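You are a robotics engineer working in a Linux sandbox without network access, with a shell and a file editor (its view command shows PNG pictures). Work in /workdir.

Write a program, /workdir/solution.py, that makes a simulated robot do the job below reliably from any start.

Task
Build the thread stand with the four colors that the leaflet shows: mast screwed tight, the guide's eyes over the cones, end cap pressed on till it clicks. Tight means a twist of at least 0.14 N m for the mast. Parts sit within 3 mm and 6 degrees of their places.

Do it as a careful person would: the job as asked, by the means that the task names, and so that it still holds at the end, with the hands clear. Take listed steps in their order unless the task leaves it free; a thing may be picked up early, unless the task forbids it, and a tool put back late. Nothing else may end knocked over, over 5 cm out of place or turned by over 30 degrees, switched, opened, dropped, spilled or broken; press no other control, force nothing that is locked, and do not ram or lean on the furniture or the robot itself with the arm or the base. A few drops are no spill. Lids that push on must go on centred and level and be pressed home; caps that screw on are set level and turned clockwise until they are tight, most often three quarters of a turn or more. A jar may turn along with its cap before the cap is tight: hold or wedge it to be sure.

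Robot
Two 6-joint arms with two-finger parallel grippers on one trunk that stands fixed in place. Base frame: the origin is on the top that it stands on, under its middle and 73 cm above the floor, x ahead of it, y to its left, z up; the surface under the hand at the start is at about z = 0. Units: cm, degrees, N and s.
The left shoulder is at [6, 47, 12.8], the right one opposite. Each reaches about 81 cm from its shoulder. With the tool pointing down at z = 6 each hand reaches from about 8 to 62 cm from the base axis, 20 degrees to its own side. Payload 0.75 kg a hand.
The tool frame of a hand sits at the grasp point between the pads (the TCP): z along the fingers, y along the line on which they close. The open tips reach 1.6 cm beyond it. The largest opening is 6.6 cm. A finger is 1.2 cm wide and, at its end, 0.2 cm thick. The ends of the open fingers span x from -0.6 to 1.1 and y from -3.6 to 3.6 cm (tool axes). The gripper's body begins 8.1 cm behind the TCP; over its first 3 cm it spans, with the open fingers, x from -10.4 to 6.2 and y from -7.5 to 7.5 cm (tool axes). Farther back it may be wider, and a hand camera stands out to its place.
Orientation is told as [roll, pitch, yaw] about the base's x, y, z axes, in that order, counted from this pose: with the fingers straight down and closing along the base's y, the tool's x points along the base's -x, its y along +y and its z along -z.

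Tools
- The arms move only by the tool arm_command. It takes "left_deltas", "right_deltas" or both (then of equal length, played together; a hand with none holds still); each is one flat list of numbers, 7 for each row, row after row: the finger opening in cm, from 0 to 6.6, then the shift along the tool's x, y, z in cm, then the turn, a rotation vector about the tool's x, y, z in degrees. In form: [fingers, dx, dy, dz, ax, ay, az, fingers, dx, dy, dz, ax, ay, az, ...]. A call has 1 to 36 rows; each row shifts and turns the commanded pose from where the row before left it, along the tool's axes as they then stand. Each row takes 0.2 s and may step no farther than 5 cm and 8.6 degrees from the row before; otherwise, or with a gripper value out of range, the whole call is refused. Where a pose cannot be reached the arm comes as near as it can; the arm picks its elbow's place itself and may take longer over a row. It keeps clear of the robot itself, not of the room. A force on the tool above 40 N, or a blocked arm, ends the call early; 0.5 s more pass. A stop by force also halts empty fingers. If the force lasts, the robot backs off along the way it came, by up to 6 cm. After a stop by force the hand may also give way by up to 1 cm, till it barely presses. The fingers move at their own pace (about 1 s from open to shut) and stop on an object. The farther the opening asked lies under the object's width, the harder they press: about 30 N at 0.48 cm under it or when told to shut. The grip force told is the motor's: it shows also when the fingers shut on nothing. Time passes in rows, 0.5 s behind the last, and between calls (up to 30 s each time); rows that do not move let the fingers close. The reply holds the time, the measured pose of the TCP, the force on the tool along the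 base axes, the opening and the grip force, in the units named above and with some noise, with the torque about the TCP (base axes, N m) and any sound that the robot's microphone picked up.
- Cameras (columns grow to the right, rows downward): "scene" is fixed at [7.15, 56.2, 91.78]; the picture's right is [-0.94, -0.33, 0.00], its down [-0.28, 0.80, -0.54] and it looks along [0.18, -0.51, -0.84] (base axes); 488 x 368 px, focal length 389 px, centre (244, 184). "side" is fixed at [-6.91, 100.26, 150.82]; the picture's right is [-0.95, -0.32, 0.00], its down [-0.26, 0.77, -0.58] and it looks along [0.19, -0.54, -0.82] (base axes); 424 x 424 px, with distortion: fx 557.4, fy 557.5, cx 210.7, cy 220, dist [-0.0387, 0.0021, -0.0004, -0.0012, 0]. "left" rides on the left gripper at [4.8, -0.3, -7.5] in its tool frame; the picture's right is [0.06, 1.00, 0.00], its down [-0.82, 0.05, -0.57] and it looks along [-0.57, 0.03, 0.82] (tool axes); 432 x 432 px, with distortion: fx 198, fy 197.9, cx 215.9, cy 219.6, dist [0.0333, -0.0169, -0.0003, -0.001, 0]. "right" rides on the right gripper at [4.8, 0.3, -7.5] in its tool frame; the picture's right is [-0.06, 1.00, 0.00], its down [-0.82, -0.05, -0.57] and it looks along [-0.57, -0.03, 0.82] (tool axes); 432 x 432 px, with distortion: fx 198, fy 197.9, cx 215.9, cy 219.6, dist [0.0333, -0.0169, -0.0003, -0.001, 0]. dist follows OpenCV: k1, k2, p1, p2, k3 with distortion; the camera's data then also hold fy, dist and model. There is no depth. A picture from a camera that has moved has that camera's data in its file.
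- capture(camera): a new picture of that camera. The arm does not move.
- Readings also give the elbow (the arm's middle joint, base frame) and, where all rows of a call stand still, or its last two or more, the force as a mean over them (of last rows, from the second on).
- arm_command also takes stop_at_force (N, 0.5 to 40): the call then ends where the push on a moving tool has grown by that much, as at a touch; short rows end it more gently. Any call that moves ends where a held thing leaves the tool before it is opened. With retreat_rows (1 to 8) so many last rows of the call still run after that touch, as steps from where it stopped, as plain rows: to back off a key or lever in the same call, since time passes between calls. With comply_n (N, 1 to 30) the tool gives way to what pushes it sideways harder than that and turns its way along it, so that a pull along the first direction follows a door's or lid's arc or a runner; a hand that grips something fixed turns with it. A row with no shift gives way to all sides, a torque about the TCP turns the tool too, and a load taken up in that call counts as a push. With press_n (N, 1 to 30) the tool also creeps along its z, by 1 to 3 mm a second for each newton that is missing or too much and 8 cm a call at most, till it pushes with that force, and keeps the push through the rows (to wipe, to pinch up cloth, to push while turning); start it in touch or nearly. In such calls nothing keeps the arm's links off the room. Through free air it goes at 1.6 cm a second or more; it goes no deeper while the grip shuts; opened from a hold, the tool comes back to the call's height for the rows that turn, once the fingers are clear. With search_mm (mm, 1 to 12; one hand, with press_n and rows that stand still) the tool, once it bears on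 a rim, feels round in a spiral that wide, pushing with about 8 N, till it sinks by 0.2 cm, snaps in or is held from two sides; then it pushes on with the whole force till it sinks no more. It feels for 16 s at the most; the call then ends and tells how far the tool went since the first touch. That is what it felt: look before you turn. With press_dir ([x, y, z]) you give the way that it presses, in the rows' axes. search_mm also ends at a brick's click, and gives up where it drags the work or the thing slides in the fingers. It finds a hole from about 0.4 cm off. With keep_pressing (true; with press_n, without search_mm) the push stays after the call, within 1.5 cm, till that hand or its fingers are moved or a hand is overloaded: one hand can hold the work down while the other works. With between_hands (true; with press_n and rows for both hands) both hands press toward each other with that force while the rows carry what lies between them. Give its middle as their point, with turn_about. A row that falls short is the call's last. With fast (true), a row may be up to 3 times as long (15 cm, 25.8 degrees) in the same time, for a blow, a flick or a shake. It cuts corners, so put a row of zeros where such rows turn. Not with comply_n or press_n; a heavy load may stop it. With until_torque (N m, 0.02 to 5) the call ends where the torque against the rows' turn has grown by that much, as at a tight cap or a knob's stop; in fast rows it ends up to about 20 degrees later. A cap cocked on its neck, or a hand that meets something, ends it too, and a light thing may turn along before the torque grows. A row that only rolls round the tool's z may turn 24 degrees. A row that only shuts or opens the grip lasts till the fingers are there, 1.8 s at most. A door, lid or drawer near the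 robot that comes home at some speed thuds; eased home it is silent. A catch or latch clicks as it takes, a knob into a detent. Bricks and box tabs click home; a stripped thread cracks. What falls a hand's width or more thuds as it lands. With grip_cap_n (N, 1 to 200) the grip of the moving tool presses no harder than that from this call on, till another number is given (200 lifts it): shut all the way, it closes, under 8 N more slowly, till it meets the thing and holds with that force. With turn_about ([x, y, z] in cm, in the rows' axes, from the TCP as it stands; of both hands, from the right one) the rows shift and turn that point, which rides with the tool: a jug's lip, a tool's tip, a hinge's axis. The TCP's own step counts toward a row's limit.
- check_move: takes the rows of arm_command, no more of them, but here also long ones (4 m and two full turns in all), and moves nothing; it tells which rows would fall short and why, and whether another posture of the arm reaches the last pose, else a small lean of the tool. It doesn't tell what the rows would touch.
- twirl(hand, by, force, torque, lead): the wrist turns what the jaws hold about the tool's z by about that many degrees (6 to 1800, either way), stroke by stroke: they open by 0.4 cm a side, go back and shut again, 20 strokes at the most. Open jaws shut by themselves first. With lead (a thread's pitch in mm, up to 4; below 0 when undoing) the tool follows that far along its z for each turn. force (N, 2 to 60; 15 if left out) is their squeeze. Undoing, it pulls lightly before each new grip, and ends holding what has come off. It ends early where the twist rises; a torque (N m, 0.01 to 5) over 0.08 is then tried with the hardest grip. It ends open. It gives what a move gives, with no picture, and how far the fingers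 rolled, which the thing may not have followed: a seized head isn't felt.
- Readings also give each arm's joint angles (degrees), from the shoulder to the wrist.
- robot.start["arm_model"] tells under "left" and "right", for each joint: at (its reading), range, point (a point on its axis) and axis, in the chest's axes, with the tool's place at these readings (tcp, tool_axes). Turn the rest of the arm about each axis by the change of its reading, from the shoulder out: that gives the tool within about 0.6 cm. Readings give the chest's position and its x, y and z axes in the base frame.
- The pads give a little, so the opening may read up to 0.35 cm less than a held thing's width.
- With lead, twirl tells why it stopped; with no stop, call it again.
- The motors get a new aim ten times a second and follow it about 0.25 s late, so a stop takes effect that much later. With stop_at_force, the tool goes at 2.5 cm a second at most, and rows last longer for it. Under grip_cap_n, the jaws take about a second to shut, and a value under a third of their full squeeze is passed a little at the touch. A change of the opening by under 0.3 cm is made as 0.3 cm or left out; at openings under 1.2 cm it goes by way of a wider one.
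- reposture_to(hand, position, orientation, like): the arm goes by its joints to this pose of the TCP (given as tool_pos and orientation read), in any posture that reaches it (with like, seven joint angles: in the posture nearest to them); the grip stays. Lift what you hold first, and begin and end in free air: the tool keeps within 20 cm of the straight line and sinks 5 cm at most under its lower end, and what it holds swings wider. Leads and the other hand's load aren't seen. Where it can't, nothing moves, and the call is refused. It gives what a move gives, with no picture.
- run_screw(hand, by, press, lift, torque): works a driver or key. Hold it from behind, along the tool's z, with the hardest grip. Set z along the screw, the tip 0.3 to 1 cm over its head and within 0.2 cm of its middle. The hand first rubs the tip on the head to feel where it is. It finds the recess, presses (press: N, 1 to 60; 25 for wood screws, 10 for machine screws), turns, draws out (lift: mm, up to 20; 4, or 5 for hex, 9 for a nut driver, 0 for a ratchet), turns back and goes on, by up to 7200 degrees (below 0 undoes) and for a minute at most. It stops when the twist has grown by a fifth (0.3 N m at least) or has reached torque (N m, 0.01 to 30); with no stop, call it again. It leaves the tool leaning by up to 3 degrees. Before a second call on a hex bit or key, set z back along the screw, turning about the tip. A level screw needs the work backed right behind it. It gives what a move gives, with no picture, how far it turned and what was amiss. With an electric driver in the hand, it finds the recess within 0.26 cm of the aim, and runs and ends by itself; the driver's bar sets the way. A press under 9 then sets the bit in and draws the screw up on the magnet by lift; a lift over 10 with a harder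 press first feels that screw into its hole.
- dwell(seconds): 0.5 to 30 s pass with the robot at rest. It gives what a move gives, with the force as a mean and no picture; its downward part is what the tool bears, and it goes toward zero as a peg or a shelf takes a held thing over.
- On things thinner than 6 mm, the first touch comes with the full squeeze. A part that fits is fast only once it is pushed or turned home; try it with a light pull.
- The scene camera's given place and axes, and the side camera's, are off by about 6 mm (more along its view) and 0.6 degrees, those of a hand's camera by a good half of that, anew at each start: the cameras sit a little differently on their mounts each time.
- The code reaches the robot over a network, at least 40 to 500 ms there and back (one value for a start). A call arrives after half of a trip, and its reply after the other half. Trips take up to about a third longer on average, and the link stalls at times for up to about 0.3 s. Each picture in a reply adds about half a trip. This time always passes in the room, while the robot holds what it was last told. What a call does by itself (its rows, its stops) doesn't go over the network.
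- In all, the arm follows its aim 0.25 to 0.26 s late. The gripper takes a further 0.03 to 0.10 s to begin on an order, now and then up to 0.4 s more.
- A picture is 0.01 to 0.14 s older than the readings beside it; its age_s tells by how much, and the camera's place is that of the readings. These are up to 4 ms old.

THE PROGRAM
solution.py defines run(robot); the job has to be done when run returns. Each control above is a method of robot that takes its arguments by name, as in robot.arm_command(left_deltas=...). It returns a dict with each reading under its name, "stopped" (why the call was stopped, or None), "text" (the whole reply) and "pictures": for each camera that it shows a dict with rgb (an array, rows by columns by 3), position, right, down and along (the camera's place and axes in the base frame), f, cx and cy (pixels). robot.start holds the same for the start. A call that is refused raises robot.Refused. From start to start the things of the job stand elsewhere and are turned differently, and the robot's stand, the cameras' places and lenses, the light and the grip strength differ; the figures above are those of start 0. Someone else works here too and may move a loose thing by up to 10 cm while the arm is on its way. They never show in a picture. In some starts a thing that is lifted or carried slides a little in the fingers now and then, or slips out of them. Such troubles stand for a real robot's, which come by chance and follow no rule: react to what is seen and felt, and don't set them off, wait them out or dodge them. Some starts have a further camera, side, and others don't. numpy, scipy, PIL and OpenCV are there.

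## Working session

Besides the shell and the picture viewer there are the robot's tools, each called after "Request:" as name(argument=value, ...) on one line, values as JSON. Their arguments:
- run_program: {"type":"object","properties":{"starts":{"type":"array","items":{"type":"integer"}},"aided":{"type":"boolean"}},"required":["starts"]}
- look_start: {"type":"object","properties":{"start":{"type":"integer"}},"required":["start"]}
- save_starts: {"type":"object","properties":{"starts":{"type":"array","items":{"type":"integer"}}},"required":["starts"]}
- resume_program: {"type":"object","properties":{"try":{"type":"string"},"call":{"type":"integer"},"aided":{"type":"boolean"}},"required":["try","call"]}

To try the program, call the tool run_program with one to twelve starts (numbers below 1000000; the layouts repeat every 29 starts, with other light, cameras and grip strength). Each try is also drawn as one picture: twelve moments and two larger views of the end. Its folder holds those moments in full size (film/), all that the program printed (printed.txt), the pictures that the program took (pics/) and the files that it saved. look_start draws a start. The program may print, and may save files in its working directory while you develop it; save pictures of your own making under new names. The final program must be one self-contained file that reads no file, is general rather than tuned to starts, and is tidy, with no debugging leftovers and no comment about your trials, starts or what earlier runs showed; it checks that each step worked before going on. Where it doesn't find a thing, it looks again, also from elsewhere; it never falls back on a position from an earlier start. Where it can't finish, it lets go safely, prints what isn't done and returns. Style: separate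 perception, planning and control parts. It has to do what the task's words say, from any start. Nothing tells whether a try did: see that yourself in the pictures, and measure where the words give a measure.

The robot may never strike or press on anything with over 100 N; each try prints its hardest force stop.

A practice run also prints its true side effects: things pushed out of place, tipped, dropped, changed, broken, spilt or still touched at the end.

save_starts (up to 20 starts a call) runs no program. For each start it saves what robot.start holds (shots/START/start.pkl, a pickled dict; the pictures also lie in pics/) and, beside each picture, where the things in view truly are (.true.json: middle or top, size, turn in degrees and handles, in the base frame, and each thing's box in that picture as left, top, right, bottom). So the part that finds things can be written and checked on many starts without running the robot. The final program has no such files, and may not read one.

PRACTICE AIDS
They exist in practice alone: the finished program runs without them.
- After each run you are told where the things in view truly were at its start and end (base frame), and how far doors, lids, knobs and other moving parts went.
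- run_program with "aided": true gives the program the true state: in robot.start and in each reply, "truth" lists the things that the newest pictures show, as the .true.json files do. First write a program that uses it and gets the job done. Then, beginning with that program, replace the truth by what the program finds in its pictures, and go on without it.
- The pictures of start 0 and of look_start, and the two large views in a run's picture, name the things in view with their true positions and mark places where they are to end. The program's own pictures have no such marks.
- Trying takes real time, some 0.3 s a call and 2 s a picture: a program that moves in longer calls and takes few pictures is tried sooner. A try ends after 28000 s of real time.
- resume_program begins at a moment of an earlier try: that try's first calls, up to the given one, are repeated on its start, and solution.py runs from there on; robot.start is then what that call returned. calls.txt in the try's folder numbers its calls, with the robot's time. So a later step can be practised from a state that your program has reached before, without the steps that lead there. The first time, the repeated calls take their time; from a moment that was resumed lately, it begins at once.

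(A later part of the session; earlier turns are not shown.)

```bash
cd /workdir && cat src/30_camera.py src/40_fit.py
```

```text
# ======================================================================================
# Perception: pictures and self-calibration
# ======================================================================================
BOARD_TOP = 0.9
BOARD_HALF = np.array([13.5, 45.0])
BOARD_COLOUR = np.array([76.0, 112.0, 93.0])
PAPER_WHITE = 205.0
BOARD_GRID = 5.08
BOARD_GRID_ORIGIN = np.array([2.16, 2.54])

# Balanced colour, how far its hue strays, and how much darker and lighter it gets (log scale).
MATERIALS = {
    "board": ((70, 104, 86), 0.07, 0.4, 0.2),
    "table": ((171, 163, 132), 0.04, 0.3, 0.2),
    "yellow": ((142, 109, 26), 0.25, 0.4, 0.3),
    "beige": ((134, 115, 82), 0.06, 0.3, 0.25),
    "red": ((111, 32, 26), 0.2, 0.4, 0.4),
    "blue": ((32, 44, 71), 0.12, 0.4, 0.3),
    "white": ((165, 163, 156), 0.05, 0.25, 0.4),
    "slate": ((60, 61, 63), 0.05, 0.25, 0.25),
    "black": ((28, 28, 27), 0.08, 0.8, 0.2),
}


def sample(image, uv):
    """Bilinear look-up of an image at an array of pixel positions."""
    flat = np.asarray(uv, np.float32).reshape(-1, 2)
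    count = len(flat)
    flat = np.vstack([flat, np.zeros((256 - count % 256, 2), np.float32)]).reshape(-1, 256, 2)
    values = cv2.remap(image, flat, None, cv2.INTER_LINEAR, borderMode=cv2.BORDER_REPLICATE)
    return values.reshape((-1,) + image.shape[2:])[:count].reshape(np.shape(uv)[:-1] + image.shape[2:])


def blur(image, sigma):
    return cv2.GaussianBlur(image, (0, 0), sigma)


def grow(mask, pixels):
    """A mask grown by so many pixels, or shrunk if the number is negative."""
    kernel = cv2.getStructuringElement(cv2.MORPH_ELLIPSE, (2 * abs(pixels) + 1,) * 2)
    return (cv2.dilate if pixels > 0 else cv2.erode)(mask.astype(np.uint8), kernel) > 0


def peak_offsets(score, offsets, curve=None):
    """For each row, where the score peaks (between samples) and how high."""
    curve = score if curve is None else curve
    k = np.clip(score.argmax(1), 1, score.shape[1] - 2)
    i = np.arange(len(k))
    a, b, c = curve[i, k - 1], curve[i, k], curve[i, k + 1]
    fine = np.clip(0.5 * (a - c) / np.minimum(a - 2 * b + c, -1e-9), -1, 1)
    return offsets[k] + fine * (offsets[1] - offsets[0]), score[i, k]


def material_odds(colour):
    """Likelihood of each material for balanced colours (an array that ends in r, g, b)."""
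    logs = np.log(np.asarray(colour, np.float32) + 10)
    redness, blueness = logs[..., 0] - logs[..., 1], logs[..., 2] - logs[..., 1]
    light = logs.mean(-1)
    odds = {}
    for name, (rgb, hue_spread, darker, lighter) in MATERIALS.items():
        r, g, b = (float(v) for v in np.log(np.array(rgb) + 10.0))
        off = light - (r + g + b) / 3
        cost = (((redness - (r - g)) ** 2 + (blueness - (b - g)) ** 2) / hue_spread ** 2
                + np.where(off < 0, off / darker, off / lighter) ** 2)
        odds[name] = (1 + cost / 5) ** -4 / (hue_spread * 10)
    total = sum(odds.values()) + 1e-4
    return {name: value / total for name, value in odds.items()}


class View:
    """One picture with its lens and its place. `pose` is the best estimate of the true place."""

    def __init__(self, picture, hand, q, tool, opening):
        self.pixels, self.gains = np.asarray(picture["rgb"], np.uint8), np.ones(3)
        u, _, vt = np.linalg.svd(np.array([picture["right"], picture["down"], picture["along"]], float).T)
        self.read = self.pose = Pose(picture["position"], u @ vt)
        self.focal = np.array([picture["f"], picture.get("fy", picture["f"])], float)
        self.centre = np.array([picture["cx"], picture["cy"]], float) - 0.5
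        self.dist = np.array(picture.get("dist", np.zeros(5)), float)
        self.size = np.array(self.pixels.shape[1::-1])
        self.hand, self.q, self.opening = hand, q, opening
        self.read_tool = self.tool = tool
        self.carried, self.cache = [], {}

    @property
    def rgb(self):
        return self.pixels.astype(np.float32)

    @property
    def colour(self):
        """The picture without its exposure and colour cast."""
        return self.pixels * self.gains.astype(np.float32)

    def _distort(self, xy):
        k1, k2, p1, p2, k3 = self.dist
        x, y = xy[..., 0], xy[..., 1]
        r2 = np.minimum(x * x + y * y, 2.8)
        k = 1 + r2 * (k1 + r2 * (k2 + r2 * k3))
        return np.stack([x * k + 2 * p1 * x * y + p2 * (r2 + 2 * x * x),
                         y * k + p1 * (r2 + 2 * y * y) + 2 * p2 * x * y], -1)

    def project(self, points):
        """Pixel positions of points; those behind the camera land far outside the picture."""
        local = self.pose.local(points)
        depth = local[..., 2:]
        uv = self._distort(local[..., :2] / np.maximum(depth, 0.5)) * self.focal + self.centre
        return np.where(depth > 0.5, np.clip(uv, -2000, 2000), -2000.0)

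    def lens_rays(self, uv):
        seen = (np.asarray(uv, float) - self.centre) / self.focal
        xy = seen
        for _ in range(4):
            xy = xy + seen - self._distort(xy)
        return np.concatenate([xy, np.ones_like(xy[..., :1])], -1)

    def rays(self, uv):
        return self.lens_rays(uv) @ self.pose.R.T

    def on_level(self, uv, z):
        rays = self.rays(uv)
        return self.pose.p + rays * ((z - self.pose.p[2]) / np.minimum(rays[..., 2:], -1e-3))

    def inside(self, uv, margin=1.0):
        return ((uv >= margin) & (uv <= self.size - 1 - margin)).all(-1)

    def green(self):
        if "green" not in self.cache:
            r, g, b = np.moveaxis(blur(self.rgb, 0.8) + 2, -1, 0)
            self.cache["green"] = grow(grow((g > 1.15 * r) & (g > 1.05 * b) & (g > 18), -1), 1)
        return self.cache["green"]

    def balance(self, gains):
        """Takes out exposure and colour cast by the board's green, or else with the gains given."""
        bare = grow(self.green(), -2)
        if bare.sum() > 1500:
            pixels = self.rgb[bare]
            lit = pixels[pixels[:, 1] >= np.percentile(pixels[:, 1], 40)]
            gains = BOARD_COLOUR / np.median(lit, axis=0)
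        self.gains = gains
        return gains

    def tone(self):
        """The picture on a scale in which equal steps are about equally telling."""
        if "tone" not in self.cache:
            level = self.colour.mean(2, keepdims=True)
            self.cache["tone"] = (0.5 * self.colour + 1.5 * (self.colour - level)) / 60.0
        return self.cache["tone"]

    def light(self):
        """For each pixel, how likely it shows a lit face and not a hole."""
        if "light" not in self.cache:
            self.cache["light"] = np.clip((self.colour[..., 0] - 60) / 70, 0, 1)
        return self.cache["light"]

    def share(self, *materials):
        """For each pixel, how likely it shows one of these materials."""
        if "materials" not in self.cache:
            odds = material_odds(blur(self.colour, 0.7))
            self.cache["materials"] = {name: (255 * value).astype(np.uint8) for name, value in odds.items()}
        if self.cache.get("asked") != materials:
            self.cache["asked"] = materials
            self.cache["share"] = sum(self.cache["materials"][name] / np.float32(255) for name in materials)
        return self.cache["share"]


def board_rim_points(view):
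    """Pixels where the green board meets the bare table, with their outward normals."""
    green = view.green()
    if green.sum() < 200:
        return np.zeros((0, 2)), np.zeros((0, 2))
    r, g, b = np.moveaxis(blur(view.colour, 0.8) + 2, -1, 0)
    tan = (r > 0.9 * g) & (r < 1.2 * g) & (b < 0.89 * g) & (b > 0.6 * g)
    table = (tan | (view.rgb.max(2) > 248)) & (g > 1.1 * np.median(g[green]))
    soft = blur(green.astype(np.float32), 2.0)
    v, u = (index[::3] for index in np.nonzero(green & ~grow(green, -1)))
    uv = np.stack([u, v], 1).astype(float)
    normal = -unit(np.stack([cv2.Sobel(soft, cv2.CV_32F, 1, 0)[v, u], cv2.Sobel(soft, cv2.CV_32F, 0, 1)[v, u]], 1))

    def across(image, offsets):
        return sample(image.astype(np.float32), uv[:, None] + normal[:, None] * np.array(offsets)[:, None])

    keep = ((across(table, [4, 6, 8, 11]).mean(1) > 0.7) & (across(green, [-2, -4]).mean(1) > 0.7)
            & (across(green, range(5, 30, 2)).max(1) < 0.3) & view.inside(uv, 5))
    offsets = np.arange(-3, 3.01, 0.5)
    profile = across(blur(view.rgb[..., 0], 0.7), offsets)
    shift, _ = peak_offsets(profile[:, 2:] - profile[:, :-2], offsets[1:-1])
    return (uv + normal * shift[:, None])[keep], normal[keep]


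def board_grid_points(view, board, reach):
    """Pixels on the board's printed grid near where it is expected: (pixels, axis, coordinate)."""
    pieces = []
    for axis in (0, 1):
        lines = BOARD_GRID_ORIGIN[axis] + BOARD_GRID * np.arange(-10, 10)
        along = np.arange(1.75 - BOARD_HALF[1 - axis], BOARD_HALF[1 - axis] - 1.2, 2.5)
        for line in lines[np.abs(lines) < BOARD_HALF[axis] - 0.8]:
            pieces += [(line, s, 0, 0) if axis == 0 else (s, line, 0, 1) for s in along]
    pieces = np.array(pieces)
    middle = board(pieces[:, :3])
    near = view.inside(view.project(middle), 8) & (np.linalg.norm(middle - view.pose.p, axis=1) < 44)
    pieces, middle = pieces[near], middle[near]
    axis = pieces[:, 3].astype(int)
    if len(pieces) == 0:
        return np.zeros((0, 2)), axis, np.zeros(0)
    line = view.project(middle[:, None] + board.R.T[1 - axis][:, None] * np.linspace(-1.2, 1.2, 17)[:, None])
    normal = unit(line[:, -1] - line[:, 0]) @ np.array([[0.0, 1.0], [-1.0, 0.0]])
    offsets = np.arange(-reach - 3, reach + 3.01, 0.5)
    uv = line[:, None] + normal[:, None, None] * offsets[:, None, None]
    light = ndimage.gaussian_filter1d(sample(np.log(view.rgb.sum(2) + 12), uv).mean(2), 1.0, axis=1)
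    bare = (sample(grow(view.green(), -1).astype(np.float32), uv) * view.inside(uv)).min(2)
    mid = light[:, 5:-5]
    ridge = mid - (light[:, 2:-8] + light[:, 8:-2]) / 2
    score = np.minimum(1.5 * ridge, 2 * np.minimum(mid - light[:, :-10], mid - light[:, 10:]))
    score *= ndimage.minimum_filter1d(bare, 11, axis=1)[:, 5:-5] > 0.5
    shift, strength = peak_offsets(score, offsets[5:-5], ridge)
    keep = (strength > 0.012) & (np.abs(shift) < reach)
    return ((line[:, 8] + normal * shift[:, None])[keep], axis[keep], pieces[np.arange(len(axis)), axis][keep])


class Calibration:
    """Estimates each arm's joint offsets, sag and camera mount, and the board's place, from the
    board's rim and grid in the hand cameras' pictures."""
    ARM_MEAN = np.r_[np.zeros(12), 0.05, -0.35, -0.4, np.zeros(3)]
    ARM_SPREAD = np.r_[1.0, 0.8, 0.8, 2.5, 2.0, 3.5, [0.35] * 3, 0.35, 0.35, 0.5, 0.06, 0.15, 0.25, [0.08] * 3]
    PICTURE_SPREAD = np.r_[[0.05] * 3, [0.03] * 3]
    SIZE = len(ARM_MEAN)

    def __init__(self, chains):
        self.chains = chains
        self.slot = {hand: slice(i * self.SIZE, (i + 1) * self.SIZE) for i, hand in enumerate(chains)}
        self.x = np.r_[self.ARM_MEAN, self.ARM_MEAN, np.zeros(3)]
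        self.mean = self.x.copy()
        self.info = np.diag(np.r_[self.ARM_SPREAD, self.ARM_SPREAD, 10.0, 10.0, 10.0] ** -2.0)

    @property
    def board(self):
        return flat_pose(self.x[-3], self.x[-2], BOARD_TOP, self.x[-1])

    def _terms(self, hand, q):
        """The joints' true angles less their readings at this posture, and what they depend on."""
        tool, axes, points = self.chains[hand].forward(q)
        masses = [((points[1] + points[2]) / 2, 0.08), ((points[2] + points[4]) / 2, 0.07), (tool([-1, 0, -11]), 0.08)]
        load = np.zeros((6, 3))
        for k, j in enumerate((1, 2, 4)):
            load[j, k] = sum(m * cross(at - points[j], -UP) @ axes[j] for at, m in masses[k:])
        x = self.x[self.slot[hand]]
        return x[:6] + load @ x[12:15], tool, axes, points, load

    def offsets(self, hand, q):
        return self._terms(hand, q)[0]

    def shift(self, hand):
        return self.x[self.slot[hand]][15:18]

    def _predict(self, view):
        """Sets the view's place from the model; returns how its place on the board varies with x."""
        offsets, tool, axes, points, load = self._terms(view.hand, view.q)
        error = Chain.screws(axes, points, offsets)[0].shifted(self.shift(view.hand))
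        x = self.x[self.slot[view.hand]]
        view.pose = error @ view.read.turned(tool.R @ x[6:9]).shifted(tool.R @ x[9:12])
        view.tool = error @ view.read_tool
        joints = Chain.jacobian(axes, points, view.read.p)
        basis = np.zeros((6, len(self.x)))
        basis[:, self.slot[view.hand]] = np.hstack([joints, np.kron(np.eye(2), tool.R), joints @ load, np.eye(6)[:, 3:]])
        basis[3, -3] = basis[4, -2] = -1.0
        basis[:, -1:] = -Chain.jacobian(UP[None], self.board.p[None], view.pose.p)
        return basis

    def _lines(self, view, uv, axis, value):
        """Misfit in pixels of points that should lie on lines of the board, and its derivatives."""
        board = self.board
        rays = view.rays(uv)
        arm = rays * ((BOARD_TOP - view.pose.p[2]) / np.minimum(rays[:, 2:], -1e-3))
        normal = board.R.T[axis]
        slope = normal - UP * (np.sum(normal * rays, 1) / np.minimum(rays[:, 2], -1e-3))[:, None]
        pixel = np.linalg.norm((slope @ view.pose.R)[:, :2], axis=1) * (arm @ view.pose.axis) / view.focal[0]
        misfit = np.sum((view.pose.p + arm - board.p) * normal, 1) - value
        return misfit / pixel, np.hstack([np.radians(cross(arm, slope)), slope]) / pixel[:, None]

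    def _evidence(self, view, scale, grid_reach):
        """Normal equations for the view's place from the rim and the grid. Things on the board make
        false rims inside it only, so while the fit is rough, what lies outside counts for more."""
        if "rim" not in view.cache:
            view.cache["rim"] = board_rim_points(view)
        uv, normal = view.cache["rim"]
        at = self.board.local(view.on_level(uv, BOARD_TOP))
        out = self.board.local(view.on_level(uv + normal, BOARD_TOP)) - at
        axis = (np.abs(out[:, 1]) > np.abs(out[:, 0])).astype(int)
        i = np.arange(len(uv))
        value = np.sign(out[i, axis]) * (BOARD_HALF[axis] - 0.04)
        keep = (np.abs(at[i, axis] - value) < 7) & (np.linalg.norm(self.board(at) - view.pose.p, axis=1) < 60)
        sets = [(uv[keep], axis[keep], value[keep], 0.9, 3.0 if scale > 2 else 1.0)]
        if grid_reach:
            view.cache["grid"] = board_grid_points(view, self.board, grid_reach)
        if "grid" in view.cache:
            sets.append(view.cache["grid"] + (0.3, 1.0))
        H, g, misfits = np.zeros((6, 6)), np.zeros(6), []
        for uv, axis, value, noise, outside in sets:
            misfit, slope = self._lines(view, uv, axis, value)
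            reach = scale * np.where(misfit * value > 0, outside, 1.0)
            weight = 1 / (1 + (misfit / reach) ** 2) ** 2 / max(noise, scale) ** 2
            H += slope.T @ (slope * weight[:, None])
            g += slope.T @ (misfit * weight)
            misfits.append(np.abs(misfit))
        view.misfit = np.concatenate(misfits)
        return H, g

    def _step(self, views, scale, grid_reach=0):
        """One Gauss-Newton step; returns the information that the views and the prior hold."""
        info, pull = self.info.copy(), self.info @ (self.x - self.mean)
        for view in views:
            basis = self._predict(view)
            H, g = self._evidence(view, scale, grid_reach)
            soften = np.linalg.inv(np.eye(6) + H * self.PICTURE_SPREAD ** 2)
            info += basis.T @ soften @ H @ basis
            pull += basis.T @ soften @ g
        self.x = self.x - np.linalg.solve(info, pull)
        return info

    def _polish(self, view):
        self._predict(view)
        H, g = self._evidence(view, 0.6, 0)
        step = -np.linalg.solve(H + np.diag(self.PICTURE_SPREAD ** -2.0), g)
        nudge = view.pose.turned(step[:3]).shifted(step[3:]) @ view.pose.inverse()
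        view.pose, view.tool = nudge @ view.pose, nudge @ view.tool

    def seed_board(self, views):
        """Places the board roughly, from the green that the views show."""
        points = []
        for view in views:
            self._predict(view)
            v, u = np.nonzero(grow(view.green(), -3)[::4, ::4])
            found = view.on_level(np.stack([u, v], 1) * 4.0, BOARD_TOP)
            points.append(found[np.linalg.norm(found - view.pose.p, axis=1) < 55, :2])
        cells = np.unique(np.round(np.vstack(points)), axis=0)
        if len(cells) < 300:
            raise Trouble("the work board is not in sight")
        along = np.linalg.svd(cells - cells.mean(0), full_matrices=False)[2][0]
        frame = flat_pose(0, 0, 0, heading(along * np.sign(along[1])) - 90)
        low, high = np.percentile(cells @ frame.R[:2, :2], [1, 99], axis=0)
        self.x[-3:] = self.mean[-3:] = np.r_[frame.R[:2, :2] @ (low + high) / 2, frame.yaw]

    def solve(self, views):
        """Calibrates from scratch on a set of views; returns the share of their points that fit."""
        self.__init__(self.chains)
        self.seed_board(views)
        for view in views:
            view.cache.pop("grid", None)
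        for scale, reach in ((40, 0), (20, 0), (10, 0), (5, 0), (3, 0), (1.5, 0), (2, 4), (1, 0), (0.7, 2), (0.6, 0)):
            info = self._step(views, scale, reach)
        self.info, self.mean = info, self.x.copy()
        for view in views:
            self._polish(view)
        return min(np.mean(np.concatenate([view.misfit for view in views if view.hand == hand]) < 1.2)
                   for hand in self.chains)

    def add(self, view):
        """Places one more view and learns from it. A board that has slid is found again."""
        self._predict(view)
        self._evidence(view, 1.0, 0)
        if len(view.misfit) > 25 and np.percentile(view.misfit, 30) > 1.5:
            spread = np.linalg.inv(self.info)
            spread[-3:, -3:] += np.eye(3) * 4.0
            self.info = np.linalg.inv(spread)
            for scale in (12, 6, 3):
                self._step([view], scale)
        for scale, reach in ((1.5, 3), (0.8, 0), (0.6, 0)):
            info = self._step([view], scale, reach)
        self.info, self.mean = info, self.x.copy()
        self._polish(view)
# ======================================================================================
# Perception: fitting shapes to pictures
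# ======================================================================================
QUARTER_TURN = np.array([[0.0, -1.0], [1.0, 0.0]])


def hulls_of(view, pieces):
    """Outlines of convex pieces in the undistorted picture: (corners, their points in space)."""
    found = []
    for points in pieces:
        local = view.pose.local(points)
        ahead = local[:, 2] > 0.7
        if ahead.sum() >= 3:
            xy = local[ahead, :2] / local[ahead, 2:] * view.focal[0]
            order = cv2.convexHull(xy.astype(np.float32), returnPoints=False)[:, 0]
            if len(order) >= 3:
                found.append((xy[order], points[ahead][order]))
    return found


def covered(xy, corners, margin):
    """Which points lie in a convex outline grown by a margin (pixels)."""
    hit = ((xy > corners.min(0) - margin - 1) & (xy < corners.max(0) + margin + 1)).all(1)
    if hit.any():
        out = unit(np.roll(corners, -1, 0) - corners) @ QUARTER_TURN
        hit[hit] = (xy[hit] @ out.T - np.sum(corners * out, 1)).max(1) < margin
    return hit


def finger_hulls(view):
    if "fingers" not in view.cache:
        view.cache["fingers"] = hulls_of(view, [view.tool(p) for p in finger_shape(round(view.opening, 1)).pieces])
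    return view.cache["fingers"]


def blockers(view, others, target=None):
    """Outlines of the fingers, their load and those other parts that may stand in front of a point."""
    limit = np.inf if target is None else np.linalg.norm(target - view.pose.p)
    pieces = [part.pose(piece) for part in [*others, *view.carried] for piece in part.shape.solids
              if part.shape not in (BASE, PEG_BLOCK, LEAFLET)]
    return finger_hulls(view) + hulls_of(view, [p for p in pieces if np.linalg.norm(p.mean(0) - view.pose.p) < limit])


def look_alike_hulls(view, shape, others):
    """Outlines of the parts against which a shape doesn't stand out."""
    return hulls_of(view, [part.pose(piece) for part in others for piece in part.shape.pieces
                           if part.shape is not LEAFLET and shape.materials[0] in part.shape.materials])


def hidden(view, points, hulls, margin=3.0):
    """Which points lie outside the picture or behind one of these outlines."""
    local = view.pose.local(points)
    xy = local[:, :2] / np.maximum(local[:, 2:], 0.5) * view.focal[0]
    out = ~view.inside(view.project(points), 4)
    for corners, _ in hulls:
        out |= covered(xy, corners, margin)
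    return out


def contour(view, pieces, in_front, masks=(), spacing=2.5, margin=3.0):
    """Points along the joint outline of convex pieces, with their outward normals in the picture.
    What lies behind the outlines `in_front`, or within those of the `masks`, is left out."""
    hulls = hulls_of(view, pieces)
    points, normals = [np.zeros((0, 3))], [np.zeros((0, 2))]
    for hull in hulls:
        corners, space = (np.vstack([loop, loop[:1]]) for loop in hull)
        length = np.r_[0, np.cumsum(np.minimum(np.linalg.norm(np.diff(corners, axis=0), axis=1), 400))]
        count = int(np.clip(length[-1] / spacing, 16, 240))
        at = np.interp((np.arange(count) + 0.5) * length[-1] / count, length, np.arange(len(length)))
        edge = np.minimum(at.astype(int), len(corners) - 2)
        along = space[edge + 1] - space[edge]
        found = space[edge] + along * (at - edge)[:, None]
        normal = unit(view.project(found + 0.01 * unit(along)) - view.project(found)) @ QUARTER_TURN
        keep = ~hidden(view, found, in_front, margin) & (length[-1] > 20)
        local = view.pose.local(found)
        xy = local[:, :2] / local[:, 2:] * view.focal[0]
        for other, _ in hulls:
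            keep &= ~covered(xy + normal, other, 0.0)
        for other, _ in masks:
            keep &= ~covered(xy, other, 1.0)
        points.append(found[keep])
        normals.append(normal[keep])
    return np.vstack(points), np.vstack(normals)


def find_edges(view, uv, normal, inside, reach):
    """Along each normal, the colour step that leaves the region `inside`, if one is given: (offset, quality)."""
    offsets = np.arange(-reach - 3, reach + 3.01, 0.5)
    tangent = normal @ QUARTER_TURN
    lines = uv[:, None, None] + normal[:, None, None] * offsets[:, None, None] + tangent[:, None, None] * np.array([[-1.0], [0.0], [1.0]])
    colour = ndimage.gaussian_filter1d(sample(view.tone(), lines).mean(2), 1.2, axis=1)
    step = np.linalg.norm(colour[:, 7:-3] - colour[:, 3:-7], axis=2)
    score = np.sqrt(step) * 0.5
    if inside is not None:
        member = sample(inside, lines).mean(2)
        score *= np.maximum(member[:, :-10] + member[:, 1:-9] - member[:, 10:] - member[:, 9:-1], 0)
    score *= (step >= np.roll(step, 1, 1)) & (step >= np.roll(step, -1, 1))
    score *= 1 / (1 + (offsets[5:-5] / (1.5 * reach)) ** 2)
    shift, strength = peak_offsets(score, offsets[5:-5], step)
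    return shift, np.clip(strength / 0.25, 0, 1) ** 2 * view.inside(uv + normal * shift[:, None], 3)


def outlines(view, shape, pose, in_front):
    """The edges that a shape should show: (points, normals, the region that they bound or None)."""
    def faces_camera(rim, facing):
        return (pose.R @ facing) @ unit(view.pose.p - pose(rim.mean(0))) > 0.3

    masks = hulls_of(view, [pose(piece) for piece in shape.plain])
    found = [contour(view, [pose(piece) for piece in shape.pieces], in_front, masks) + (view.share(*shape.materials),)]
    for rim, facing in shape.holes:
        if faces_camera(rim, facing):
            points, normals = contour(view, [pose(rim)], in_front)
            found.append((points, -normals, view.light()))
    for rim, facing in shape.rims:
        if faces_camera(rim, facing):
            over = [pose(piece) for piece in shape.pieces + shape.plain if (piece @ facing).min() > rim[0] @ facing - 0.01]
            found.append(contour(view, [pose(rim)], in_front + hulls_of(view, over), (), 1.0, 1.0) + (None,))
    return [edges for edges in found if len(edges[0]) >= 6]


class Fit:
    """A fitted pose with the share of the outline that bears it out, how many points that is,
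    and a grade that also counts how closely they do."""

    def __init__(self, pose, share=0.0, count=0, grade=0.0):
        self.pose, self.share, self.count, self.grade = pose, share, count, grade

    def holds(self, share=0.55, count=25):
        return self.share >= share and self.count >= count


def best_fit(fits):
    return max(fits, key=lambda fit: fit.grade)


def fit_pose(views, shape, prior, spread, others=(), reaches=(6, 3, 2), start=None):
    """Moves a shape until its outline lies on the edges in the pictures. `spread` is how far it
    may stray from the prior pose: turn (degrees) and shift (cm) along the base's axes."""
    pose, weights = start or prior, np.array(spread, float) ** -2.0
    target = None if shape is BASE else pose(shape.pieces[0].mean(0))
    obstructions = [(blockers(view, others, target), look_alike_hulls(view, shape, others)) for view in views]
    for reach in reaches:
        slopes, misfits, qualities, faint = [], [], [], []
        for view, (in_front, alike) in zip(views, obstructions):
            for points, normal, inside in outlines(view, shape, pose, in_front):
                uv = view.project(points)
                offset, quality = find_edges(view, uv, normal, inside, reach)
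                push = np.stack([np.sum((view.project(points + 0.01 * e) - uv) * normal, 1) for e in np.eye(3)], 1) / 0.01
                slopes.append(np.hstack([np.radians(cross(points - pose.p, push)), push]))
                misfits.append(offset)
                qualities.append(quality)
                faint.append(hidden(view, points, alike, 1.0) & (inside is view.share(*shape.materials)))
        if not slopes:
            return Fit(pose)
        slope, misfit, quality = np.vstack(slopes), np.concatenate(misfits), np.concatenate(qualities)
        strayed, step = np.r_[rotvec(pose.R @ prior.R.T), pose.p - prior.p], np.zeros(6)
        for scale in reach * np.array([1.0, 0.6, 0.4, 0.3, 0.25]):
            weight = quality / (1 + ((misfit - slope @ step) / scale) ** 2) ** 2 / max(scale, 1.0) ** 2
            step = np.linalg.solve(slope.T @ (slope * weight[:, None]) + np.diag(weights),
                                   slope.T @ (misfit * weight) - weights * strayed)
        pose = pose.turned(step[:3]).shifted(step[3:])
    left = np.where(quality > 0.3, np.abs(misfit - slope @ step), np.inf)
    left = np.r_[left[(left < 1.0) | ~np.concatenate(faint)], np.inf]
    return Fit(pose, np.mean(left < 1.0), int(np.sum(left < 1.0)), np.mean(1 / (1 + (left / 0.7) ** 2)))
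```

```bash
cd /workdir && cat src/50_find.py src/55_room.py
```

```text
# ======================================================================================
# Perception: finding things
# ======================================================================================
def ground_height(board, points):
    """Height of the board or the table under each point."""
    return BOARD_TOP * (np.abs(board.local(points)[..., :2]) < BOARD_HALF + 0.3).all(-1)


def clear_pixels(view, others=()):
    """Which pixels show neither the fingers nor one of these parts."""
    mask = np.ones(view.size[::-1], np.uint8)
    for corners, _ in blockers(view, others):
        sides = np.linspace(corners, np.roll(corners, -1, 0), 8, axis=1).reshape(-1, 2) / view.focal[0]
        outline = view.project(view.pose(np.c_[sides, np.ones(len(sides))]))
        cv2.fillPoly(mask, [np.round(outline).astype(np.int32)], 0)
    return grow(mask, -4)


class MaterialMap:
    """For a grid of places at any height: how well the pictures agree that a material is there."""
    STEP = 0.7

    def __init__(self, views, low, high, others=()):
        self.views, self.clear = views, [clear_pixels(view, others) for view in views]
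        self.grid = np.stack(np.meshgrid(*(np.arange(a, b, self.STEP) for a, b in zip(low, high)), indexing="ij"), -1)
        self.pixels, self.maps = {}, {}

    def _sights(self, z):
        if z not in self.pixels:
            points = np.dstack([self.grid, np.full(self.grid.shape[:2], z)]).reshape(-1, 3)
            self.pixels[z] = []
            for view, clear in zip(self.views, self.clear):
                uv = view.project(points)
                u, v = np.clip(np.round(uv), 0, view.size - 1).astype(np.int16).T
                far = np.linalg.norm(points - view.pose.p, axis=-1)
                weight = view.inside(uv) * clear[v, u] * np.clip(1.6 - far / 45, 0, 1)
                seen = weight > 0
                self.pixels[z].append((seen, v[seen], u[seen], weight[seen].astype(np.float32)))
        return self.pixels[z]

    def level(self, materials, z):
        key = (materials, round(z / self.STEP) * self.STEP)
        if key not in self.maps:
            votes, voters = np.zeros((2, self.grid[..., 0].size), np.float32)
            for view, (seen, v, u, weight) in zip(self.views, self._sights(key[1])):
                votes[seen] += view.share(*materials)[v, u] * weight
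                voters[seen] += weight
            self.maps[key] = (votes / (voters + 0.15)).reshape(self.grid.shape[:2])
        return self.maps[key]

    def match(self, materials, points):
        """For each place of the grid, the mean agreement at these points when shifted there."""
        total = np.zeros(self.grid.shape[:2], np.float32)
        for x, y, z in points:
            shift = np.array([[1, 0, -y / self.STEP], [0, 1, -x / self.STEP]])
            total += cv2.warpAffine(self.level(materials, z), shift, total.shape[::-1], flags=cv2.INTER_NEAREST)
        return total / len(points)


def rest_poses(shape):
    """The ways in which a shape can lie on level ground, with its middle over the origin."""
    for tilt in shape.rests:
        for yaw in [0] if shape.spins and tilt % 180 == 0 else range(0, 360, 20 if shape.spins else 6):
            turn = rot(UP * yaw) @ rot([0, tilt, 0])
            yield Pose(-np.r_[(turn @ shape.middle)[:2], (shape.corners @ turn[2]).min()], turn)


def guesses(chart, shape, floor):
    """The places of a shape, the likeliest first, each with its likeliest pose for each way to rest."""
    skin = shape.skin[::len(shape.skin) // 70 + 1]
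    poses, scores = list(rest_poses(shape)), []
    for pose in poses:
        points = pose(skin)
        around = np.vstack([points + 1.6 * way for way in np.vstack([ring(1.0, 0.0, count=6), UP])])
        around = around[shape.distances(pose.local(around), coloured=True) > 1.1]
        around = around[::len(around) // 40 + 1]
        score = np.zeros(floor.shape)
        for z in np.unique(floor[np.isfinite(floor)]):
            agreement = chart.match(shape.materials, points + UP * z) - 0.6 * chart.match(shape.materials, around + UP * z)
            score[floor == z] = agreement[floor == z]
        scores.append(score)
    scores = np.array(scores)
    kinds = np.array([(round(pose.tilt), heading(pose.R[:, 1])) for pose in poses])
    while scores.max() > 0.1:
        place = np.unravel_index(scores.argmax(), scores.shape)[1:]
        near = np.linalg.norm(chart.grid - chart.grid[place], axis=-1) < 3.5
        local, options = scores[:, near], []
        while local.max() > 0.55 * scores.max():
            k, i = np.unravel_index(local.argmax(), local.shape)
            options.append(poses[k].shifted(np.r_[chart.grid[near][i], floor[near][i]]))
            local[(kinds[:, 0] == kinds[k, 0]) & (np.abs(wrap(kinds[:, 1] - kinds[k, 1])) < 70)] = -1
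        scores[:, near] = -1
        yield options


def lies_level(shape, pose, board):
    """Whether a thing rests wholly on the board or wholly on the table, in one of its usual ways."""
    corners = pose(shape.corners)
    foot = corners[corners[:, 2] < corners[:, 2].min() + 0.7]
    ground = ground_height(board, np.vstack([foot + way for way in ring(0.4, 0.0, count=4)]))
    return (np.ptp(ground) == 0 and abs(corners[:, 2].min() - ground[0]) < 0.2
            and min(abs(pose.tilt - rest) for rest in shape.rests) < 3)


def rest_spread(shape, pose, board):
    """How far a resting thing may be from a guessed pose. On level ground it can't tilt or sink."""
    if not lies_level(shape, pose, board):
        tilt = 3 if shape is BASE else 12
        return tilt, tilt, 10, 1.0, 1.0, 0.5
    if 45 < pose.tilt < 135:
        return 0.3, 0.3, 15, 1.0, 1.0, 0.05
    return 0.05, 0.05, 0.05 if shape.spins else 5, 1.0, 1.0, 0.03


def fit_resting(views, shape, guessed, room):
    """The best fit of a loose thing from some guessed poses. On the board's rim it may be tipped outward."""
    fits = []
    for pose in guessed:
        at = room.board.local(pose(shape.middle))[:2]
        outward = room.board.R[:, :2] @ (np.sign(at) * (np.abs(at) > BOARD_HALF - 2.5))
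        tipped = shape.spins and outward.any() and not lies_level(shape, pose, room.board)
        for angle in (0, 15, 30) if tipped else (0,):
            start = pose.turned(cross(UP, unit(outward)) * angle, pose(shape.middle))
            fits.append(fit_pose(views, shape, start, rest_spread(shape, start, room.board), room.parts, (8, 5, 3, 2)))
            fits[-1].grade += 0.02 * (pose.tilt < 45)
    return best_fit(fits)


def nearest_views(views, point, count):
    """The views that show a point best."""
    point = np.asarray(point, float)
    seeing = [view for view in views if not hidden(view, point[None], finger_hulls(view), 0.0)[0]]
    return sorted(seeing, key=lambda view: np.linalg.norm(view.pose.p - point))[:count]


def free_floor(chart, room, shape):
    """For each place of a map, the height at which a thing could lie there; infinite where none can."""
    places = np.dstack([chart.grid, np.zeros(chart.grid.shape[:2])]).reshape(-1, 3)
    floor = ground_height(room.board, places)
    places[:, 2] = floor + 1.0
    if shape is LEAFLET:
        floor[room.board.local(places)[:, 0] < BOARD_HALF[0]] = np.inf
    for foot in room.feet:
        floor[np.linalg.norm((places - foot)[:, :2], axis=1) < 13] = np.inf
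    for part in room.parts:
        floor[part.shape.distances(part.pose.local(places)) < (2.0 if part.shape is LEAFLET else 0.7)] = np.inf
    return floor.reshape(chart.grid.shape[:2])


def find_parts(chart, room, shape, count):
    """Fits of up to `count` things of a shape that the room doesn't hold yet, the best first."""
    def is_new(pose):
        return all(flat_distance(pose(shape.middle), fit.pose(shape.middle)) > 3.5 for fit in fits)

    fits = []
    places = (options for options in guesses(chart, shape, free_floor(chart, room, shape)) if is_new(options[0]))
    for options in itertools.islice(places, count + 8):
        fit = fit_resting(nearest_views(chart.views, options[0](shape.skin.mean(0)), 7), shape, options, room)
        if fit.holds(0.62) and is_new(fit.pose):
            fits.append(fit)
        if sum(fit.share > 0.8 for fit in fits) >= count:
            break
    return sorted(fits, key=lambda fit: -fit.grade)[:count]


def read_colours(views, leaflet, others):
    """The cone colour that the leaflet shows for each pin, or None if the views leave a doubt."""
    patch = np.array(list(itertools.product((-0.15, 0.15), (-0.4, 0.0, 0.4))))
    known = np.log(np.array([MATERIALS[colour][0] for colour in THREAD_COLOURS]) + 10.0)
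    costs = []
    for cones, papers in zip(LEAFLET_CONES, LEAFLET_PAPER):
        seen = []
        for cone, paper, view in ((c, p, view) for c, p in zip(cones, papers) for view in views):
            points = leaflet(on_leaflet(np.array([cone, paper])[:, None] + patch))
            uv = view.project(points)
            size = np.linalg.norm(uv[0, 3] - uv[0, 0]) / 0.3
            if size > 2.5 and not hidden(view, points.reshape(-1, 3), blockers(view, others), 6.0).any():
                ink, white = sample(view.colour, uv).mean(1)
                seen.append((size, np.log(ink / white * PAPER_WHITE + 10)))
        if len(seen) < 2:
            return None
        off = np.median([colour for _, colour in sorted(seen, key=lambda s: -s[0])[:5]], axis=0) - known
        light = off.mean(1, keepdims=True)
        costs.append(np.sum(((off - light) / 0.08) ** 2, 1) + (light[:, 0] / 0.3) ** 2)
    orders = sorted((sum(cost[k] for cost, k in zip(costs, order)), order)
                    for order in itertools.permutations(range(len(THREAD_COLOURS)), len(PINS)))
    return [THREAD_COLOURS[k] for k in orders[0][1]] if orders[1][0] > orders[0][0] + 10 else None
# ======================================================================================
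# Perception: keeping track of the room
# ======================================================================================
INVENTORY = {LEAFLET: 1, BASE: 1, PEG_BLOCK: 1, MAST: 1,
             **{CONES[colour]: 1 for colour in ("red", "beige", "blue", "black", "white")},
             HOLDER: 4, GUIDE: 1, CAP: 1}
WIDE_SEARCH = (12, 8, 5, 3, 2)


def contrast(view, shape, pose):
    """How much more of a shape's materials shows just inside its outline than just outside."""
    points, normals = contour(view, [pose(piece) for piece in shape.pieces], finger_hulls(view), spacing=8)
    across = view.project(points)[:, None] + normals[:, None] * np.array([[-12], [-6], [6], [12]])
    return np.sum(sample(view.share(*shape.materials), across) @ [1, 1, -1, -1]) / (len(points) + 5)


def likely_slips(view, shape, prior, pads):
    """The poses into which a held part has most likely slid or pivoted."""
    along, closing = view.tool.R.T[:2]
    pivots = [0] if shape is MAST else range(-100, 101, 10)
    poses = [prior.shifted(along * side - prior.axis * sink).turned(closing * pivot, pads)
             for pivot in pivots for sink in np.arange(-1.0, 4.1, 0.5) for side in (-1, -0.5, 0, 0.5, 1)]
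    poses.sort(key=lambda pose: -contrast(view, shape, pose))
    if shape is MAST:
        return [pose.turned(closing * pivot, pads) for pose in poses[:2] for pivot in range(-30, 31, 2)]
    return poses[:20]


def fit_load(view, load):
    """Finds a held part in the hand's picture; it may have slid or pivoted between the pads."""
    prior, pads = view.tool @ load.pose, view.tool([0, 0, 1.1])
    spread = (3, 3, 0.01, 1, 1, 0.3) if load.shape is MAST else (3, 3, 3, 0.3, 0.3, 0.3)
    starts = [prior] + [prior.turned(turn, pads) for turn in ring(1.0, 0.0, count=4) if load.shape is MAST]
    fit = best_fit(fit_pose([view], load.shape, prior, spread, start=start) for start in starts)
    if fit.share < 0.75:
        wide = best_fit(fit_pose([view], load.shape, start, spread, reaches=WIDE_SEARCH)
                        for start in likely_slips(view, load.shape, prior, pads))
        fit = wide if wide.holds(0.68) and wide.grade > fit.grade + 0.1 else fit
    if fit.holds(0.45, 20):
        load.pose = view.tool.inverse() @ fit.pose
    view.carried = [Part(load.shape, view.tool @ load.pose)]
    return fit.holds(0.45, 20)


class Room:
    """The board and the parts that lie about or are fitted to the base."""

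    def __init__(self, calibration):
        self.calibration, self.parts = calibration, []
        self.feet = [chain.shoulder for chain in calibration.chains.values()]

    @property
    def board(self):
        return self.calibration.board

    def all(self, shape):
        return [part for part in self.parts if part.shape is shape]

    def one(self, shape):
        for part in self.all(shape):
            return part
        raise Trouble(f"the {shape.name} is not in sight")

    def others(self, part):
        return [other for other in self.parts if other is not part]

    def place(self, part, pose):
        part.pose = pose
        base = self.one(BASE)
        if part.seat:
            part.seat = base.pose.inverse() @ pose
        for other in self.parts:
            if other.seat:
                other.pose = base.pose @ other.seat

    def refit(self, part, views):
        """Follows a part in new views, first taking it that it rests as it did; tells whether it is there."""
        def attempt(spread, reaches):
            return fit_pose(views, part.shape, part.pose, spread, self.others(part), reaches)

        level = lies_level(part.shape, part.pose, self.board)
        tilt, height = (0.05, 0.03) if level else {BASE: (0.2, 0.1), GUIDE: (5.0, 0.2)}.get(part.shape, (1.0, 0.2))
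        yaw = 0.05 if part.shape.spins and part.pose.tilt < 3 else 5
        fit = attempt((tilt, tilt, yaw, 1, 1, height), (6, 3, 2))
        if not fit.holds(0.8):
            tilt = 3 if part.shape in (BASE, MAST) else 6
            wide = attempt((tilt, tilt, 2 * yaw, 1.5, 1.5, 0.5), WIDE_SEARCH)
            fit = wide if wide.grade > fit.grade + 0.1 else fit
        if fit.holds():
            self.place(part, fit.pose)
        return fit.holds()

    def check(self, view):
        """Raises Trouble if a loose part that should show in a view is gone."""
        for part in self.parts:
            if part.seat or part.doubted or part.shape in (LEAFLET, MAST) or np.linalg.norm(part.middle - view.pose.p) > 32:
                continue
            points = part.pose(part.shape.skin)
            seen = ~hidden(view, points, blockers(view, self.others(part), part.middle))
            if seen.mean() > 0.6 and sample(view.share(*part.shape.materials), view.project(points[seen])).mean() < 0.12:
                part.doubted = True
                raise Trouble(f"a {part.shape.name} is no longer where it was")

    def _confirm(self, part, views):
        near = [view for view in nearest_views(views, part.middle, 7) if np.linalg.norm(view.pose.p - part.middle) < 50]
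        return part.seat or part.shape is LEAFLET or len(near) < 2 or self.refit(part, near)

    def _find_on_pin(self, views, shape, poses):
        """Adds a part that sits on a pin, in about one of these poses."""
        if any(flat_distance(part.pose.p, poses[0].p) < 2.5 for part in self.all(shape)):
            return
        views, spread = nearest_views(views, poses[0](shape.pieces[0].mean(0)), 7), (3, 3, 2, 0.15, 0.15, 0.4)
        fit = best_fit(fit_pose(views, shape, pose, spread, self.parts, WIDE_SEARCH[1:]) for pose in poses)
        if fit.holds(0.6):
            self.parts.append(Part(shape, fit.pose))

    def _find_base(self, chart):
        fitted = [part for part in self.parts if part.seat]
        self.parts = [part for part in self.parts if not part.seat]
        self.parts += [Part(BASE, fit.pose) for fit in find_parts(chart, self, BASE, 1)] + fitted
        if fitted:
            self.place(self.one(BASE), self.one(BASE).pose)

    def take_stock(self, views, held=(), step=None):
        """Keeps the parts that the views bear out and searches them for the rest. The part of the
        step that is under way may be on its pin."""
        def missing(shape):
            return INVENTORY[shape] - len(self.all(shape)) - held.count(shape)

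        self.parts = [part for part in self.parts if self._confirm(part, views)]
        middle = self.board.p[1]
        chart = MaterialMap(views, (8, middle - 62), (72, middle + 62))
        for shape in INVENTORY:
            if step and shape is step.shape and missing(shape):
                self._find_on_pin(views, shape, step.stations(self.one(BASE).pose))
            if not missing(shape):
                continue
            if shape is BASE:
                self._find_base(chart)
            elif shape is MAST:
                for block in self.all(PEG_BLOCK):
                    self._find_on_pin(views, MAST, [block.pose.raised(PEG_BLOCK_TOP)])
            else:
                self.parts += [Part(shape, fit.pose) for fit in find_parts(chart, self, shape, missing(shape))]
```

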